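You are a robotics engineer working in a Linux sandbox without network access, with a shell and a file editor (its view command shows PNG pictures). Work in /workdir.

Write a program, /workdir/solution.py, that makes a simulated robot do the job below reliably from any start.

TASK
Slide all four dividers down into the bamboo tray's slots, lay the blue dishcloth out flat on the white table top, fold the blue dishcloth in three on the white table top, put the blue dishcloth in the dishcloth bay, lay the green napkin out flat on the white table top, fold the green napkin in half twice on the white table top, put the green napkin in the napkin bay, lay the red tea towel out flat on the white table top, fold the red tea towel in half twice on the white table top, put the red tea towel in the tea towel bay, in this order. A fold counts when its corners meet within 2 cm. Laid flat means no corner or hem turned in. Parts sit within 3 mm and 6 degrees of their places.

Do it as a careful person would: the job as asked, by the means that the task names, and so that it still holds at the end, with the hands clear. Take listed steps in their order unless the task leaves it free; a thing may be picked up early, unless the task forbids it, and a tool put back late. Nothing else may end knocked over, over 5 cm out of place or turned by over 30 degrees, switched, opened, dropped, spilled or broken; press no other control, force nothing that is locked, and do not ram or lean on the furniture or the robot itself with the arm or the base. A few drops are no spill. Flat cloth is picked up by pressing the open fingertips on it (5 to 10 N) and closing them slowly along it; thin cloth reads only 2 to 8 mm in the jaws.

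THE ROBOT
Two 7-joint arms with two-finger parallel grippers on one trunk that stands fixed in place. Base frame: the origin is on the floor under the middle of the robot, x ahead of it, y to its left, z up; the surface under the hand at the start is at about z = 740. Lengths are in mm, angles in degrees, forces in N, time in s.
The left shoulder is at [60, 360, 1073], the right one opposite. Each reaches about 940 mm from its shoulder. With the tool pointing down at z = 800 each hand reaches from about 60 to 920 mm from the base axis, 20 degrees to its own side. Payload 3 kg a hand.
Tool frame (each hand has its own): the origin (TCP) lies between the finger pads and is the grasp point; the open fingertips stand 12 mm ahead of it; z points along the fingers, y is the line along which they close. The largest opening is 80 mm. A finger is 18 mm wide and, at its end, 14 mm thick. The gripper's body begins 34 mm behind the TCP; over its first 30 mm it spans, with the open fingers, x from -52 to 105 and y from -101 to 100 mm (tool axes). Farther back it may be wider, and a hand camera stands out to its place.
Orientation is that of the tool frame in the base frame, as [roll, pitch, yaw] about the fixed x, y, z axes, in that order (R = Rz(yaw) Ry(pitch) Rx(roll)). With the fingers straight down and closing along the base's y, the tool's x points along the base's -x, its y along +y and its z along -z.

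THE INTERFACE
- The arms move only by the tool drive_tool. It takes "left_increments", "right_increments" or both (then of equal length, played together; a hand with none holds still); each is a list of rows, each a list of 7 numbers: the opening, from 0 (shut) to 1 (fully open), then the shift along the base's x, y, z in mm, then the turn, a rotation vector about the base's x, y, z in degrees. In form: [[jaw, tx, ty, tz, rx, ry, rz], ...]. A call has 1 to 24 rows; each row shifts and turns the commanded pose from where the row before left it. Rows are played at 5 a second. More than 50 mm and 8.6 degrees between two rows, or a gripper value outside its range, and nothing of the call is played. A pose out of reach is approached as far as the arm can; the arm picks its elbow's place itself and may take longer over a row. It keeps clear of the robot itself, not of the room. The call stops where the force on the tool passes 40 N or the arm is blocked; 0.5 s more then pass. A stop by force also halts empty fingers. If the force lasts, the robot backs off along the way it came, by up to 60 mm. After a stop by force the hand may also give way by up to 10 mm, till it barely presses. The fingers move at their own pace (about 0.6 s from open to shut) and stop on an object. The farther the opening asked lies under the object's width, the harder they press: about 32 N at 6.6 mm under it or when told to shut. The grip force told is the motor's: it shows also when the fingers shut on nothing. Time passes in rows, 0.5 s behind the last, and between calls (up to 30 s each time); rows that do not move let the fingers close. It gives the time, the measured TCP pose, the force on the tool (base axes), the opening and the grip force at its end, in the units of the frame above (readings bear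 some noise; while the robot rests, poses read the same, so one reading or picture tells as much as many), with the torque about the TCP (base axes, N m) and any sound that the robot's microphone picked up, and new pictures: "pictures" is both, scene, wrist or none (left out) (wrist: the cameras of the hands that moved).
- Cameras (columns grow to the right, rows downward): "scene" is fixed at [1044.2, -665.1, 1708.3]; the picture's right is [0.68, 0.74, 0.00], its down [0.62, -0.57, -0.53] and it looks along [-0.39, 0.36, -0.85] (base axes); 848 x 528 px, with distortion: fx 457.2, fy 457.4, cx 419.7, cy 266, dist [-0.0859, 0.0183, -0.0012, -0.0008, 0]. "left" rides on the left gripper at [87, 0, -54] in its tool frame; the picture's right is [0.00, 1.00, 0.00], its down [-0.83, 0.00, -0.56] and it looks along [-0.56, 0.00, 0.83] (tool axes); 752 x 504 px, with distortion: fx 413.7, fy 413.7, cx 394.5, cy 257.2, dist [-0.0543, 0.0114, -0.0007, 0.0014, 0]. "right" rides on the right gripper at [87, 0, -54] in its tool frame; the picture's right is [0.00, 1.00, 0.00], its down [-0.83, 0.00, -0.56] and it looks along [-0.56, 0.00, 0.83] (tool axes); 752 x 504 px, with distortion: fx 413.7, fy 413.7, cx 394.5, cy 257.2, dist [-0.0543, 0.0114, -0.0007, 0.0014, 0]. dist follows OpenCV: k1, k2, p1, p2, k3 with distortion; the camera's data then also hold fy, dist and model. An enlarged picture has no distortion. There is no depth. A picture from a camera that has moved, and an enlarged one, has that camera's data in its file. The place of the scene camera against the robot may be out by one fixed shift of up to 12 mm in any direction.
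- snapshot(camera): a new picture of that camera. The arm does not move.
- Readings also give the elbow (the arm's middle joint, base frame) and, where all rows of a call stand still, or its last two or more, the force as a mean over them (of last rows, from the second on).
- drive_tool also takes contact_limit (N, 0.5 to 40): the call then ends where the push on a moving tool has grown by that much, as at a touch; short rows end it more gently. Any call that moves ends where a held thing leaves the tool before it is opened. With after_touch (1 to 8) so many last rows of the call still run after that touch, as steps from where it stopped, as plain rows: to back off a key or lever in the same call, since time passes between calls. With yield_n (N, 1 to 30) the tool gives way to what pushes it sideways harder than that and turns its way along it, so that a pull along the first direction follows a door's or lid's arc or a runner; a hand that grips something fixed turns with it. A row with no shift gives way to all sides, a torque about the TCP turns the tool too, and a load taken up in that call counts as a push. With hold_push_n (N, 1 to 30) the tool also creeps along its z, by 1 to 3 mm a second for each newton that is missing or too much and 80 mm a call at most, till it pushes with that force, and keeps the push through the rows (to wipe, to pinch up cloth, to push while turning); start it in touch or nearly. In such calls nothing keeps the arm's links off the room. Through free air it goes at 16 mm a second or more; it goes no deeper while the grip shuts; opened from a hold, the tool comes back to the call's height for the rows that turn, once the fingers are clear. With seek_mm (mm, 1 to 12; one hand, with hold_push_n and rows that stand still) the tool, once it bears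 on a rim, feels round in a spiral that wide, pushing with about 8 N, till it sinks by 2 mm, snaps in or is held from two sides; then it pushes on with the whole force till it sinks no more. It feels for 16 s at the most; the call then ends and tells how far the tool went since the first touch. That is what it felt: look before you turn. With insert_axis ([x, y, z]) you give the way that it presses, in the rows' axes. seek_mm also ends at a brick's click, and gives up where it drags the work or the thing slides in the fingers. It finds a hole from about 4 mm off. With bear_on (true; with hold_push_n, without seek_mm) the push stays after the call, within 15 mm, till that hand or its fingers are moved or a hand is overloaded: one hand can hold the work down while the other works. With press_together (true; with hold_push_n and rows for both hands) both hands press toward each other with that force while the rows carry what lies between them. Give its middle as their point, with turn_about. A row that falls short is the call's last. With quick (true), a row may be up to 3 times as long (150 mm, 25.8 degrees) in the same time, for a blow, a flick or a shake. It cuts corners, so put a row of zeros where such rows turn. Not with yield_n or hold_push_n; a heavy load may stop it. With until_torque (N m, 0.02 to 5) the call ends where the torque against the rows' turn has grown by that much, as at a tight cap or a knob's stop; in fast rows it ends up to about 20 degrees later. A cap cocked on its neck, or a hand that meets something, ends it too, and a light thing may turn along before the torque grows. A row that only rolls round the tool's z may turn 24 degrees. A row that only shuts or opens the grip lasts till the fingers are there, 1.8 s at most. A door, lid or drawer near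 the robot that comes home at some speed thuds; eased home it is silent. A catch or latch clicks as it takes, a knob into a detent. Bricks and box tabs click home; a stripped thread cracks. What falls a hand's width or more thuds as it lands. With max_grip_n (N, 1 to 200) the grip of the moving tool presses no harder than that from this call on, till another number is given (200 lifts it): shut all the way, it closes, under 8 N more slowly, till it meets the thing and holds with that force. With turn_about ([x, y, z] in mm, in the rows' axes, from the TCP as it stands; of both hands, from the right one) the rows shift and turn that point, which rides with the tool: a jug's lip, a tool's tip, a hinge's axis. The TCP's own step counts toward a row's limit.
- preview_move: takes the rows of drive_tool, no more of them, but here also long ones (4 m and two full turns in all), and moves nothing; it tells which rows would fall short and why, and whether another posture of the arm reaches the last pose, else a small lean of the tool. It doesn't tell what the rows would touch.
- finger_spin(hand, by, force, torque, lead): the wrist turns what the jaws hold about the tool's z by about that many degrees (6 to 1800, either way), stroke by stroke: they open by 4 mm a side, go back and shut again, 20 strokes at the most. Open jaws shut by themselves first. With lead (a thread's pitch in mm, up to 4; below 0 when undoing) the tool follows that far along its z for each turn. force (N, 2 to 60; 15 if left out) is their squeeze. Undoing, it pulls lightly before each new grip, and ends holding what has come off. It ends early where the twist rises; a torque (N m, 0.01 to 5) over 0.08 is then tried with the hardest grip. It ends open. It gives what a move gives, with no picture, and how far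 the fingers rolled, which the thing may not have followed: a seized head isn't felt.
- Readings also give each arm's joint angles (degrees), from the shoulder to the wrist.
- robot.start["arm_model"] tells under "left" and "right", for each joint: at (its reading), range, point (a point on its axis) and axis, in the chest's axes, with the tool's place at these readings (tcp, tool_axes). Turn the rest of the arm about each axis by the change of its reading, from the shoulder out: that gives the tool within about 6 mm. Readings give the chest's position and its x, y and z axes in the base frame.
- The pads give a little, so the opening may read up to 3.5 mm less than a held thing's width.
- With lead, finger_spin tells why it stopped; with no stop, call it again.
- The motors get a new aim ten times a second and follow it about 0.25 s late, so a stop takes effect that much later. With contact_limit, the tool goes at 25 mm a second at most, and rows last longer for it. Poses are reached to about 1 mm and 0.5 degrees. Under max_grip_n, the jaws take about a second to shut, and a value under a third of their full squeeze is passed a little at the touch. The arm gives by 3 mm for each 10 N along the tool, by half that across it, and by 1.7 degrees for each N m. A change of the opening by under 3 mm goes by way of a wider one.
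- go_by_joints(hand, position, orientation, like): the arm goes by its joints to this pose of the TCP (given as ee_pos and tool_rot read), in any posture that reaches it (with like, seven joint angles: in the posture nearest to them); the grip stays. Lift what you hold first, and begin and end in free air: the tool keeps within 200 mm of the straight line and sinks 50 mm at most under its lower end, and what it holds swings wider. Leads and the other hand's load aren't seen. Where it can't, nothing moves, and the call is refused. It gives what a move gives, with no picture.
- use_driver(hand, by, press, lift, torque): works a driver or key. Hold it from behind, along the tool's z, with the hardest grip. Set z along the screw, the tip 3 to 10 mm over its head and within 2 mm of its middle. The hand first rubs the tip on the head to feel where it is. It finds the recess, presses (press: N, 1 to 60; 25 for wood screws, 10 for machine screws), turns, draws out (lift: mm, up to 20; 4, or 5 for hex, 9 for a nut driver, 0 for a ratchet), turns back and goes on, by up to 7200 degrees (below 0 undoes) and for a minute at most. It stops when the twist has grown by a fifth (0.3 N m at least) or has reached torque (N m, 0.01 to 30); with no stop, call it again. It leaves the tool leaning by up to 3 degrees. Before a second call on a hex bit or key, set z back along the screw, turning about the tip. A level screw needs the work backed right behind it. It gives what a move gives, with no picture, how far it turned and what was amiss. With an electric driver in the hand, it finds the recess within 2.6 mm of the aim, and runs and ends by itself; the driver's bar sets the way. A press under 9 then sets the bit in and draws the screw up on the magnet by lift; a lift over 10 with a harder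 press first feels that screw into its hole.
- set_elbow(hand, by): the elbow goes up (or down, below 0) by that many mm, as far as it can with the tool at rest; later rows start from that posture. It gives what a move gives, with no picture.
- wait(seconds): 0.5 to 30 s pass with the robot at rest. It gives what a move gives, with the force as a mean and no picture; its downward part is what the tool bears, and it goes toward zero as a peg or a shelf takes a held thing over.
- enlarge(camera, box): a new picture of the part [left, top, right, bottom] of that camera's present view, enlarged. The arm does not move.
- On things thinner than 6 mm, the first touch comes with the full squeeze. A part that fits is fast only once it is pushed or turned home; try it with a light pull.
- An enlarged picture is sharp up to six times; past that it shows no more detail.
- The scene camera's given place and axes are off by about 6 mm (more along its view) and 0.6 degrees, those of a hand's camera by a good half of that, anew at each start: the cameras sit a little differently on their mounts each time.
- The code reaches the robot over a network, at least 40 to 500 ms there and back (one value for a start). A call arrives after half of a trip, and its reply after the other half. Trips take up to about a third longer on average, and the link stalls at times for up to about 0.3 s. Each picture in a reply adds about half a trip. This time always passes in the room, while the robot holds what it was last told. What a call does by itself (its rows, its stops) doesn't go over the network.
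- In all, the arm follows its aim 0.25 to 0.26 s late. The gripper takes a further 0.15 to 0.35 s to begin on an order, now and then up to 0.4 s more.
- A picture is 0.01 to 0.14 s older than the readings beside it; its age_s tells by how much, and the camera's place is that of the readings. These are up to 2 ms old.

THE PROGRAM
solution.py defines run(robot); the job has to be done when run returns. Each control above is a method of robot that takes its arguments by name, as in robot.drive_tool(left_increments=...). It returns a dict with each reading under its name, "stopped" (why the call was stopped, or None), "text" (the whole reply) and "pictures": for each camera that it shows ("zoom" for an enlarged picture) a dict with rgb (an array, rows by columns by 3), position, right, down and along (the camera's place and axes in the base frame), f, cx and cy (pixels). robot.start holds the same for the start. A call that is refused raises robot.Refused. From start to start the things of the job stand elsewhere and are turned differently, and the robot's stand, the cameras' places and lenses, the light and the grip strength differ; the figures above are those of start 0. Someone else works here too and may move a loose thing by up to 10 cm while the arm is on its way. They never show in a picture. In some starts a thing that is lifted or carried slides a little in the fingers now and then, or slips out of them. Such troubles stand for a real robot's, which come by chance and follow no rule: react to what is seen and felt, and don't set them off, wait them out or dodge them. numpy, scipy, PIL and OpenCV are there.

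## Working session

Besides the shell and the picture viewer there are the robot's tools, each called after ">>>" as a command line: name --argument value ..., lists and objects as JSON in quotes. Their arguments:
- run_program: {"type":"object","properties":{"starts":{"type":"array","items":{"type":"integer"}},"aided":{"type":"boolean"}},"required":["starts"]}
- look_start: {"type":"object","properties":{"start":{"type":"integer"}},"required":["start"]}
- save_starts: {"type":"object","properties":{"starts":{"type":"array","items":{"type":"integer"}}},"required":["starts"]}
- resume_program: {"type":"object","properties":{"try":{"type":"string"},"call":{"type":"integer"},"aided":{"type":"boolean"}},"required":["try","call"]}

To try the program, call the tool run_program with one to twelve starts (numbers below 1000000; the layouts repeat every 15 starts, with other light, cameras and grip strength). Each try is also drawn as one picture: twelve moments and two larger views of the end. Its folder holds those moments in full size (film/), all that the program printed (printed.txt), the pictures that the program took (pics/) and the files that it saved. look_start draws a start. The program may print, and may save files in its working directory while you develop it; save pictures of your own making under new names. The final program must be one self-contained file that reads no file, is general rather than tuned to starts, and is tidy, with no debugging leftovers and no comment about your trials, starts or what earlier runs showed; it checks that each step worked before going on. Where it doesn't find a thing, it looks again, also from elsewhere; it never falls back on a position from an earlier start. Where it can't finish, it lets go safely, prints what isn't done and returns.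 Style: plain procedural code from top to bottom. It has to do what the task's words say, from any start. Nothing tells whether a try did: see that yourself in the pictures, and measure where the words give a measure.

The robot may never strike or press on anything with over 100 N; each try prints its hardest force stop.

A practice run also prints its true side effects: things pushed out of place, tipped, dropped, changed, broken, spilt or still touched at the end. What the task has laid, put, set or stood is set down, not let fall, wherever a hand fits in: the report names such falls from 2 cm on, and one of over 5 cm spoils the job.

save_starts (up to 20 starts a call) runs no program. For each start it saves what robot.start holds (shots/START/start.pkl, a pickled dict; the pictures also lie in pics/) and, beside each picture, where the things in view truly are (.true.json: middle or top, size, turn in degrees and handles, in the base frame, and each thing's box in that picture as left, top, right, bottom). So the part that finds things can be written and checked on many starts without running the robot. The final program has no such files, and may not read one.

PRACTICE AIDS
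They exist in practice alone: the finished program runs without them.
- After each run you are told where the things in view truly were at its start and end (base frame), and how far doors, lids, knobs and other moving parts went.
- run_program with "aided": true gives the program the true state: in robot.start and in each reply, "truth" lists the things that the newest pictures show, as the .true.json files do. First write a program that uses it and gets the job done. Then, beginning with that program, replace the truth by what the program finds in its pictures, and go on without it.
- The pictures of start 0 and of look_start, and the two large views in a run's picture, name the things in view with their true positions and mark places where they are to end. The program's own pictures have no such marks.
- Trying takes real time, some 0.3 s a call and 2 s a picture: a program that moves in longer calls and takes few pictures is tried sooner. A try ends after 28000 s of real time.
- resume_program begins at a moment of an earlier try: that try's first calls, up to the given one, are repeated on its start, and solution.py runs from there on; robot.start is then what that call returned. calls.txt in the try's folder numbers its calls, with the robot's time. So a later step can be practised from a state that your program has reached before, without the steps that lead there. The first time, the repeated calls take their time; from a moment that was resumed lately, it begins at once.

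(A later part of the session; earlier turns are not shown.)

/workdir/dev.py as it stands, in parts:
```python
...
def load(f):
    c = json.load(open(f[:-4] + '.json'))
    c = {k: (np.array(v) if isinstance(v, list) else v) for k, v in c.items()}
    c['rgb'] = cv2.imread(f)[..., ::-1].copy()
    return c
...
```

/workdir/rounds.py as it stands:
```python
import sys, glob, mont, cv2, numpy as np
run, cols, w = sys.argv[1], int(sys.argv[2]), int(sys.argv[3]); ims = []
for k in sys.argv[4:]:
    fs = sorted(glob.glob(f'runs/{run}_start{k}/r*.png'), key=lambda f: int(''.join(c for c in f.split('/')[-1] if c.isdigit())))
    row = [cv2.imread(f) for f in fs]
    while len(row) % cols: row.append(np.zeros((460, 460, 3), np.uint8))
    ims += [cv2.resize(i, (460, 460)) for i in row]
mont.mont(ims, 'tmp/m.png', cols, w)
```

```bash
cd /workdir && python3 -c "
import pickle
s=pickle.load(open('shots/0/start.pkl','rb'))
for h in ('left','right'):
    m=s['arm_model'][h]
    print(h, {k:v for k,v in m.items() if k!='joints'})
    for j in m.get('joints',[]): print(j)
print(s['text'][:1500])
"; ls runs/013_start53 runs/014_start53; sed -n 30,36p runs/013_start53/calls.txt | cut -c1-400; cat solution.py; cat runs/014_start53/notes.txt | cut -c1-300
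```

```text
left {'at': [11.56, 15.39, 4.51, 108.13, -1.44, 56.54, 16.7], 'range': [[-164.0, 164.0], [-99.0, 99.0], [-164.0, 164.0], [6.0, 174.0], [-164.0, 164.0], [-33.0, 179.0], [-209.0, 119.0]], 'point': [[60.0, 360.0, 0.0], [60.0, 360.0, 0.0], [142.1, 343.2, 304.7], [218.5, 321.0, 282.9], [569.5, 217.8, 140.0], [569.5, 217.8, 140.0], [653.8, 192.6, 33.0]], 'axis': [[0.0, 0.0, -1.0], [0.2004, 0.9797, 0.0], [-0.2599, 0.0532, -0.9642], [0.274, 0.9615, -0.0208], [-0.7991, 0.2397, 0.5513], [0.2873, 0.9578, 0.0001], [-0.0001, 0.0, 1.0]], 'slides': [False, False, False, False, False, False, False], 'tcp': [653.9, 192.6, -67.0], 'tool_axes': [[-1.0, -0.0001, -0.0001], [-0.0001, 1.0, 0.0], [0.0001, 0.0, -1.0]]}
right {'at': [6.87, -6.65, 5.63, 131.48, 0.8, 55.14, 12.01], 'range': [[-164.0, 164.0], [-99.0, 99.0], [-164.0, 164.0], [6.0, 174.0], [-164.0, 164.0], [-33.0, 179.0], [-209.0, 119.0]], 'point': [[60.0, -360.0, 0.0], [60.0, -360.0, 0.0], [23.6, -364.4, 313.9], [103.6, -346.6, 323.4], [457.7, -270.1, 171.6], [457.7, -270.1, 171.6], [543.8, -251.8, 64.6]], 'axis': [[0.0, 0.0, 1.0], [-0.1197, 0.9928, 0.0], [-0.1151, -0.0139, 0.9933], [-0.2158, 0.9764, -0.0114], [0.8026, 0.1708, -0.5716], [-0.2081, 0.9781, 0.0], [0.0, 0.0001, -1.0]], 'slides': [False, False, False, False, False, False, False], 'tcp': [543.8, -251.8, -35.4], 'tool_axes': [[-1.0, 0.0, 0.0], [0.0, 1.0, 0.0001], [0.0, 0.0001, -1.0]]}
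time: 0.0
left_ee_pos: [653.8, 192.5, 1005.9]
left_tool_rot: [180.0, 0.0, 180.0]
left_force: [0.1, 0.2, 0.2]
left_torque: [-0.02, 0.0, -0.04]
left_grip_width: 80.0
left_finger_force: 0.0
left_joint angles: [11.6, 15.4, 4.5, 108.1, -1.4, 56.5, 16.7]
left_elbow: [219.6, 324.5, 1355.6]
right_ee_pos: [543.8, -251.9, 1037.6]
right_tool_rot: [180.0, 0.0, 180.0]
right_force: [0.3, -0.4, -0.6]
right_torque: [-0.02, 0.0, 0.0]
right_grip_width: 80.2
right_finger_force: 0.0
right_joint angles: [6.9, -6.7, 5.6, 131.5, 0.8, 55.1, 12.0]
right_elbow: [101.6, -347.8, 1396.5]
chest position: [0.0, -0.0, 1073.0]
chest axes: [[1.0, 0.0, 0.0], [0.0, 1.0, 0.0], [0.0, 0.0, 1.0]]
runs/013_start53:
calls.log
calls.txt
film
film.png
notes.txt
pics
printed.txt
r1.png
r2.png
r3.png
r4.png
r5.png
r6.png
r7.png
r8.png
r9.png
solution.py

runs/014_start53:
calls.log
calls.txt
film
film.png
notes.txt
pics
printed.txt
solution.py
30 119.4 s drive_tool
31 122.5 s drive_tool
32 127.3 s drive_tool
33 128.7 s drive_tool
34 130.4 s drive_tool
35 133.2 s drive_tool
36 135.7 s drive_tool
import sys, time, os, traceback
sys.path.insert(0, '/workdir')
import dev
dev.load_src(globals()); dev.quiet(globals())
def run(robot):
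    robot = dev.Logged(robot); begin(robot)
    go(both(way('left', *camera_pose([600, 40, 1220], -180), 80, speed=450), park('right')))
    for L, R, yl, yr in (([804.6, 140, 844], [550, -65, 845], -165.4, 89.2), ([536, 110, 845], [771.5, -85, 845], -40.2, 139.4)):
        go(both(way('left', np.array(L), tool(yl), 48, speed=450), way('right', np.array(R), tool(yr), 48, speed=450)))
        print(state['reply']['text'])
        rows = [[0.6, 0, 0, -30, 0, 0, 0]] * 2 + [[0.6, 0, 0, -5, 0, 0, 0]]
        print(robot.r.preview_move(left_increments=rows, right_increments=rows)['text'])
        print(robot.r.preview_move(left_increments=rows)['text'])
        print(robot.r.preview_move(right_increments=rows)['text'])
        r = take_reply(robot.drive_tool(left_increments=rows, right_increments=rows)); print(r['text'])
        go(both(way('left', np.array(L) + 50 * UP), way('right', np.array(R) + 50 * UP)))
        go(both(way('left', *camera_pose([600, 40, 1220], -180), 80, speed=450), park('right')))
[2] time: 6.4
left_ee_pos: [805.0, 139.4, 845.5]
left_tool_rot: [-179.9, 0.3, 14.4]
left_force: [-0.5, -0.4, -0.4]
left_torque: [0.01, -0.03, -0.01]
left_grip_width: 48.0
left_finger_force: 0.1
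left_joint angles: [10.9, 59.5, 9.6, 59.5, -9.2, 61.9, -145.4]
left_elbow: [367.3, 287.8, 1163.2]
right_ee_pos: [549.6, -63.2, 842.6]
right_tool_rot: [-180.0, 0.0, -90.8]
right_force: [-0.1, 0.4, 0.2]
right_torque: [0.01, 0.04, 0.01]
right_grip_width: 48.3
right_finger_force: 0.1
right_joint angles: [22.5, 24.8, 8.5, 122.4, -6.5, 33.3, -53.5]
right_elbow: [246.2, -271.4, 1326.8]
left joints allow a turn about the tool's z of: [70.0, -280.0]
right joints allow a turn about the tool's z of: [210.0, -190.0]
chest position: [-0.2, 0.1, 1073.0]
chest axes: [[1.0, 0.0, 0.0], [0.0, 1.0, 0.0], [0.0, 0.0, 1.0]]
[2] every row is in reach
[2] every row is in reach
[2] every row is in reach
[3] time: 9.2
left_ee_pos: [805.9, 139.7, 778.1]
left_tool_rot: [-179.9, 0.3, 14.4]
left_force: [-0.7, -0.5, -0.1]
left_torque: [0.02, 0.0, 0.02]
left_grip_width: 48.0
left_finger_force: 0.1
left_joint angles: [11.2, 67.0, 9.3, 56.0, -10.0, 58.0, -145.4]
left_elbow: [373.5, 284.6, 1120.8]
right_ee_pos: [549.7, -63.8, 779.4]
right_tool_rot: [-180.0, 0.0, -90.8]
right_force: [-0.7, -0.2, -0.5]
right_torque: [-0.01, 0.02, -0.01]
right_grip_width: 48.3
right_finger_force: 0.0
right_joint angles: [23.4, 33.1, 7.1, 120.8, -8.7, 26.6, -52.0]
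right_elbow: [276.1, -255.4, 1296.1]
left joints allow a turn about the tool's z of: [70.0, -280.0]
right joints allow a turn about the tool's z of: [210.0, -190.0]
chest position: [-0.3, 0.0, 1073.0]
chest axes: [[1.0, 0.0, 0.0001], [0.0, 1.0, 0.0], [-0.0001, 0.0, 1.0]]
[6] time: 15.9
left_ee_pos: [537.6, 114.0, 845.0]
left_tool_rot: [-179.7, 0.2, 139.9]
left_force: [0.0, 0.4, 0.5]
left_torque: [-0.05, 0.07, 0.0]
left_grip_width: 47.9
left_finger_force: 0.0
left_joint angles: [20.8, 19.9, 6.1, 130.0, -3.6, 30.0, -10.4]
left_elbow: [230.4, 286.6, 1338.9]
right_ee_pos: [771.1, -86.5, 847.1]
right_tool_rot: [179.8, -0.1, -40.7]
right_force: [0.1, 1.4, 0.1]
right_torque: [-0.04, 0.02, 0.0]
right_grip_width: 48.3
right_finger_force: 0.0
right_joint angles: [13.8, 55.1, 11.1, 67.6, -10.9, 58.3, -113.4]
right_elbow: [352.7, -273.5, 1184.5]
left joints allow a turn about the tool's z of: [230.0, -170.0]
right joints allow a turn about the tool's z of: [250.0, -100.0]
chest position: [0.2, 0.4, 1073.2]
chest axes: [[1.0, 0.0, -0.0003], [0.0, 1.0, -0.0002], [0.0003, 0.0002, 1.0]]
[6] every row is in reach
[6] every row is in reach
[6] every row is in reach
[7] time: 18.1
left_ee_pos: [536.6, 113.0, 781.2]
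left_tool_rot: [-179.8, 0.2, 139.6]
left_force: [0.2, 0.1, 0.1]
left_torque: [-0.02, -0.01, 0.01]
left_grip_width: 47.9
left_finger_force: 0.1
left_joint angles: [21.8, 28.8, 4.9, 128.6, -5.5, 22.7, -9.3]
left_elbow: [266.8, 272.4, 1309.1]
right_ee_pos: [772.6, -86.7, 781.2]
right_tool_rot: [-179.7, -0.1, -40.7]
right_force: [0.6, 0.5, 0.1]
right_torque: [0.02, 0.04, 0.01]
right_grip_width: 48.3
right_finger_force: 0.0
right_joint angles: [14.1, 62.1, 10.6, 65.0, -11.6, 53.5, -113.2]
right_elbow: [364.8, -263.1, 1148.0]
left joints allow a turn about the tool's z of: [240.0, -170.0]
right joints allow a turn about the tool's z of: [250.0, -100.0]
chest position: [0.0, -0.1, 1073.1]
chest axes: [[1.0, -0.0001, 0.0], [0.0001, 1.0, 0.0], [0.0, 0.0, 1.0]]
```

```bash
cd /workdir && cat runs/013_start*/calls.log runs/009*/calls.log | grep -o "||.*" | sed 's/[0-9.]\+/N/g' | cut -c1-160 | sort | uniq -c | sort -rn | head -20; cat runs/013_start53/printed.txt | head -20; cut -c1-260 runs/013_start56/calls.log | grep -n "rows 4 {}" | head
```

```text
    373 || stops so far: N, the hardest at N N
     84 || stopped in row N (right hand): the force on the tool changed by as much as was asked; the commanded pose now lies on the row's line, as far along as the tool
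     27 || stopped in row N (left hand): the force on the tool changed by as much as was asked; the commanded pose now lies on the row's line, as far along as the tool 
     12 || stops so far: N, the hardest at N N / stopped in row N (right hand): the force on the tool changed by as much as was asked; the commanded pose now lies on th
      8 || stops so far: N, the hardest at N N / stopped in row N (left hand): the force on the tool changed by as much as was asked; the commanded pose now lies on the
      7 || stopped in row N (right hand): the held thing left the tool; the commanded pose is now the measured one
      5 || stops so far: N, the hardest at N N / stopped in row N (right hand): the force on the tool passed its limit at N N (the readings are from after the stop); th
      5 || heard: thud, thud, thud, thud
      1 || stops so far: N, the hardest at N N / stopped in row N (right hand): the held thing left the tool; the commanded pose is now the measured one
      1 || stops so far: N, the hardest at N N / stopped in row N (left hand): the force on the tool passed its limit at N N (the readings are from after the stop); the
      1 || heard: thud, thud, thud, thud / stops so far: N, the hardest at N N
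      1 || heard: thud, thud, thud
      1 || heard: thud / stopped in row N (right hand): the held thing left the tool; the commanded pose is now the measured one
      1 || heard: thud
24:24 real 267 sim 91.5 drive_tool rows 4 {} | l [788.3, 355.9, 762.0] [180.0, -0.1, 44.3] f [0.2, -1.1, 0.1] w 38.4
34:34 real 371 sim 117.9 drive_tool rows 4 {} | l [684.5, 202.7, 762.9] [-180.0, 0.0, 42.6] f [-0.1, 0.1, -0.4] w 37.9 | r [576.0, -73.3, 763.0] [179.8, 0.2, -87.1] f [-0.4, 0.0, 0.1] w 37.8
45:45 real 507 sim 151.6 drive_tool rows 4 {} | r [711.3, -53.9, 765.6] [179.9, 0.1, -98.9] f [-1.1, 0.5, 4.6] w 38.4
52:52 real 554 sim 167.3 drive_tool rows 4 {} | r [717.7, -52.7, 765.4] [-179.7, 0.0, -97.0] f [0.2, -0.2, 4.3] w 47.8
59:59 real 603 sim 184.2 drive_tool rows 4 {} | r [708.4, -49.1, 765.4] [179.7, 0.0, -94.3] f [0.1, 1.4, 5.0] w 57.9
66:66 real 660 sim 201.2 drive_tool rows 4 {} | r [705.1, -45.7, 763.0] [-179.7, 0.1, -86.2] f [0.1, 0.7, -0.1] w 48.4
76:76 real 797 sim 227.0 drive_tool rows 4 {} | l [536.7, 109.4, 785.3] [179.9, 0.1, 139.7] f [-0.8, -0.2, -0.5] w 37.8 | r [771.1, -85.7, 816.1] [179.9, 0.1, -40.6] f [0.1, -0.2, 0.6] w 37.6
83:83 real 853 sim 241.8 drive_tool rows 4 {} | l [539.8, 112.4, 815.2] [-180.0, -0.1, 141.0] f [0.8, -0.4, 1.0] w 48.0 | r [776.2, -90.8, 843.1] [-179.8, 0.0, -41.6] f [-0.2, 0.1, 0.1] w 48.2
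```

```bash
cd /workdir && python3 rounds.py 013 6 300 48 51 49 50 && ls runs/013_start48/pics | tail -30 && cat runs/013_start48/notes.txt | cut -c1-200 | tail -25
```

```text
110_left.json
110_left.png
110_right.json
110_right.png
110_scene.json
110_scene.png
112_left.json
112_left.png
112_right.json
112_right.png
113_left.json
113_left.png
113_right.json
113_right.png
117_right.json
117_right.png
118_right.json
118_right.png
119_left.json
119_left.png
119_right.json
119_right.png
119_scene.json
119_scene.png
123_right.json
123_right.png
124_left.json
124_left.png
124_right.json
124_right.png
[46] grip [ 1. 26.] 21
[50] pinch 38 0 [757.2   6.8 755.9   7.1] [757.5   6.7   8.  756.2   6.2   3.8] 8.0
[52] stretched 230 247 [(6.5, -2.7), (3.8, 3.0)] stopped in row 4 (left hand): the force on the tool changed 
[53] laid [4.7, 4.0] None
[54] smoothed None [(np.float64(760.2), 0.3, 38.1), (np.float64(760.0), 0.4, 38.5)]
[56] round 4 183.8 area 46331 [226.57 244.35 144.06 265.18] [12.47  8.87]
[56] grip [1. 1.] 20
[60] pinch 38 0 [757.7   5.6 755.7   7.3] [757.7   6.3   7.4 756.    7.1   4.8] 7.8
[62] stretched 222 239 [(6.8, -2.4), (2.3, 2.4)] stopped in row 5 (right hand): the force on the tool changed
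[63] laid [4.5, 2.3] None
[64] smoothed None [(np.float64(759.9), 0.9, 37.6), (np.float64(759.6), -0.6, 38.7)]
[66] round 5 215.6 area 50208 [249.69 248.56 150.92 264.71] [11.11  6.3 ]
[66] grip [ 1. 26.] 19
[70] pinch 48 0 [756.8   5.5 755.7   6.8] [757.    7.9   7.1 755.7   7.6   8.8] 7.3
[72] stretched 221 232 [(6.0, -1.4), (6.1, 1.5)] stopped in row 4 (left hand): the force on the tool changed 
[73] laid [5.0, 6.1] None
[74] smoothed None [(np.float64(760.2), -0.3, 48.1), (np.float64(760.2), -0.4, 47.7)]
[76] round 6 245.6 area 60507 [247.23 249.15 241.57 246.26] [5.8  6.09]
[80] pinch 38 0 [755.5   5.1 755.9   7.6] [755.9   6.7   4.4 756.    7.    4.3] 3.7
[83] smoothed None [(np.float64(767.2), 1.8, 37.6), (np.float64(762.6), 1.5, 37.8)]
[85] fold3 273.4 area 21557 [ 91.36 262.79  78.03 250.35] [5.74 6.18] [ 641.29 -110.35  732.47 -104.6   663.15  148.88  586.57  133.95]
[89] pinch 48 0 [766.6   7.9] [766.7   7.5   7.3] 3.6
[90] carried 7.1
[93] smoothed None [(np.float64(952.9), -0.4, 48.3)]
[95] moved 303.5 area 24474 [198.95 166.12 173.99 140.94] [42.19 65.85] [ 597.63  -25.59  780.35 -104.3   781.01   61.82  615.11  114.26]
```

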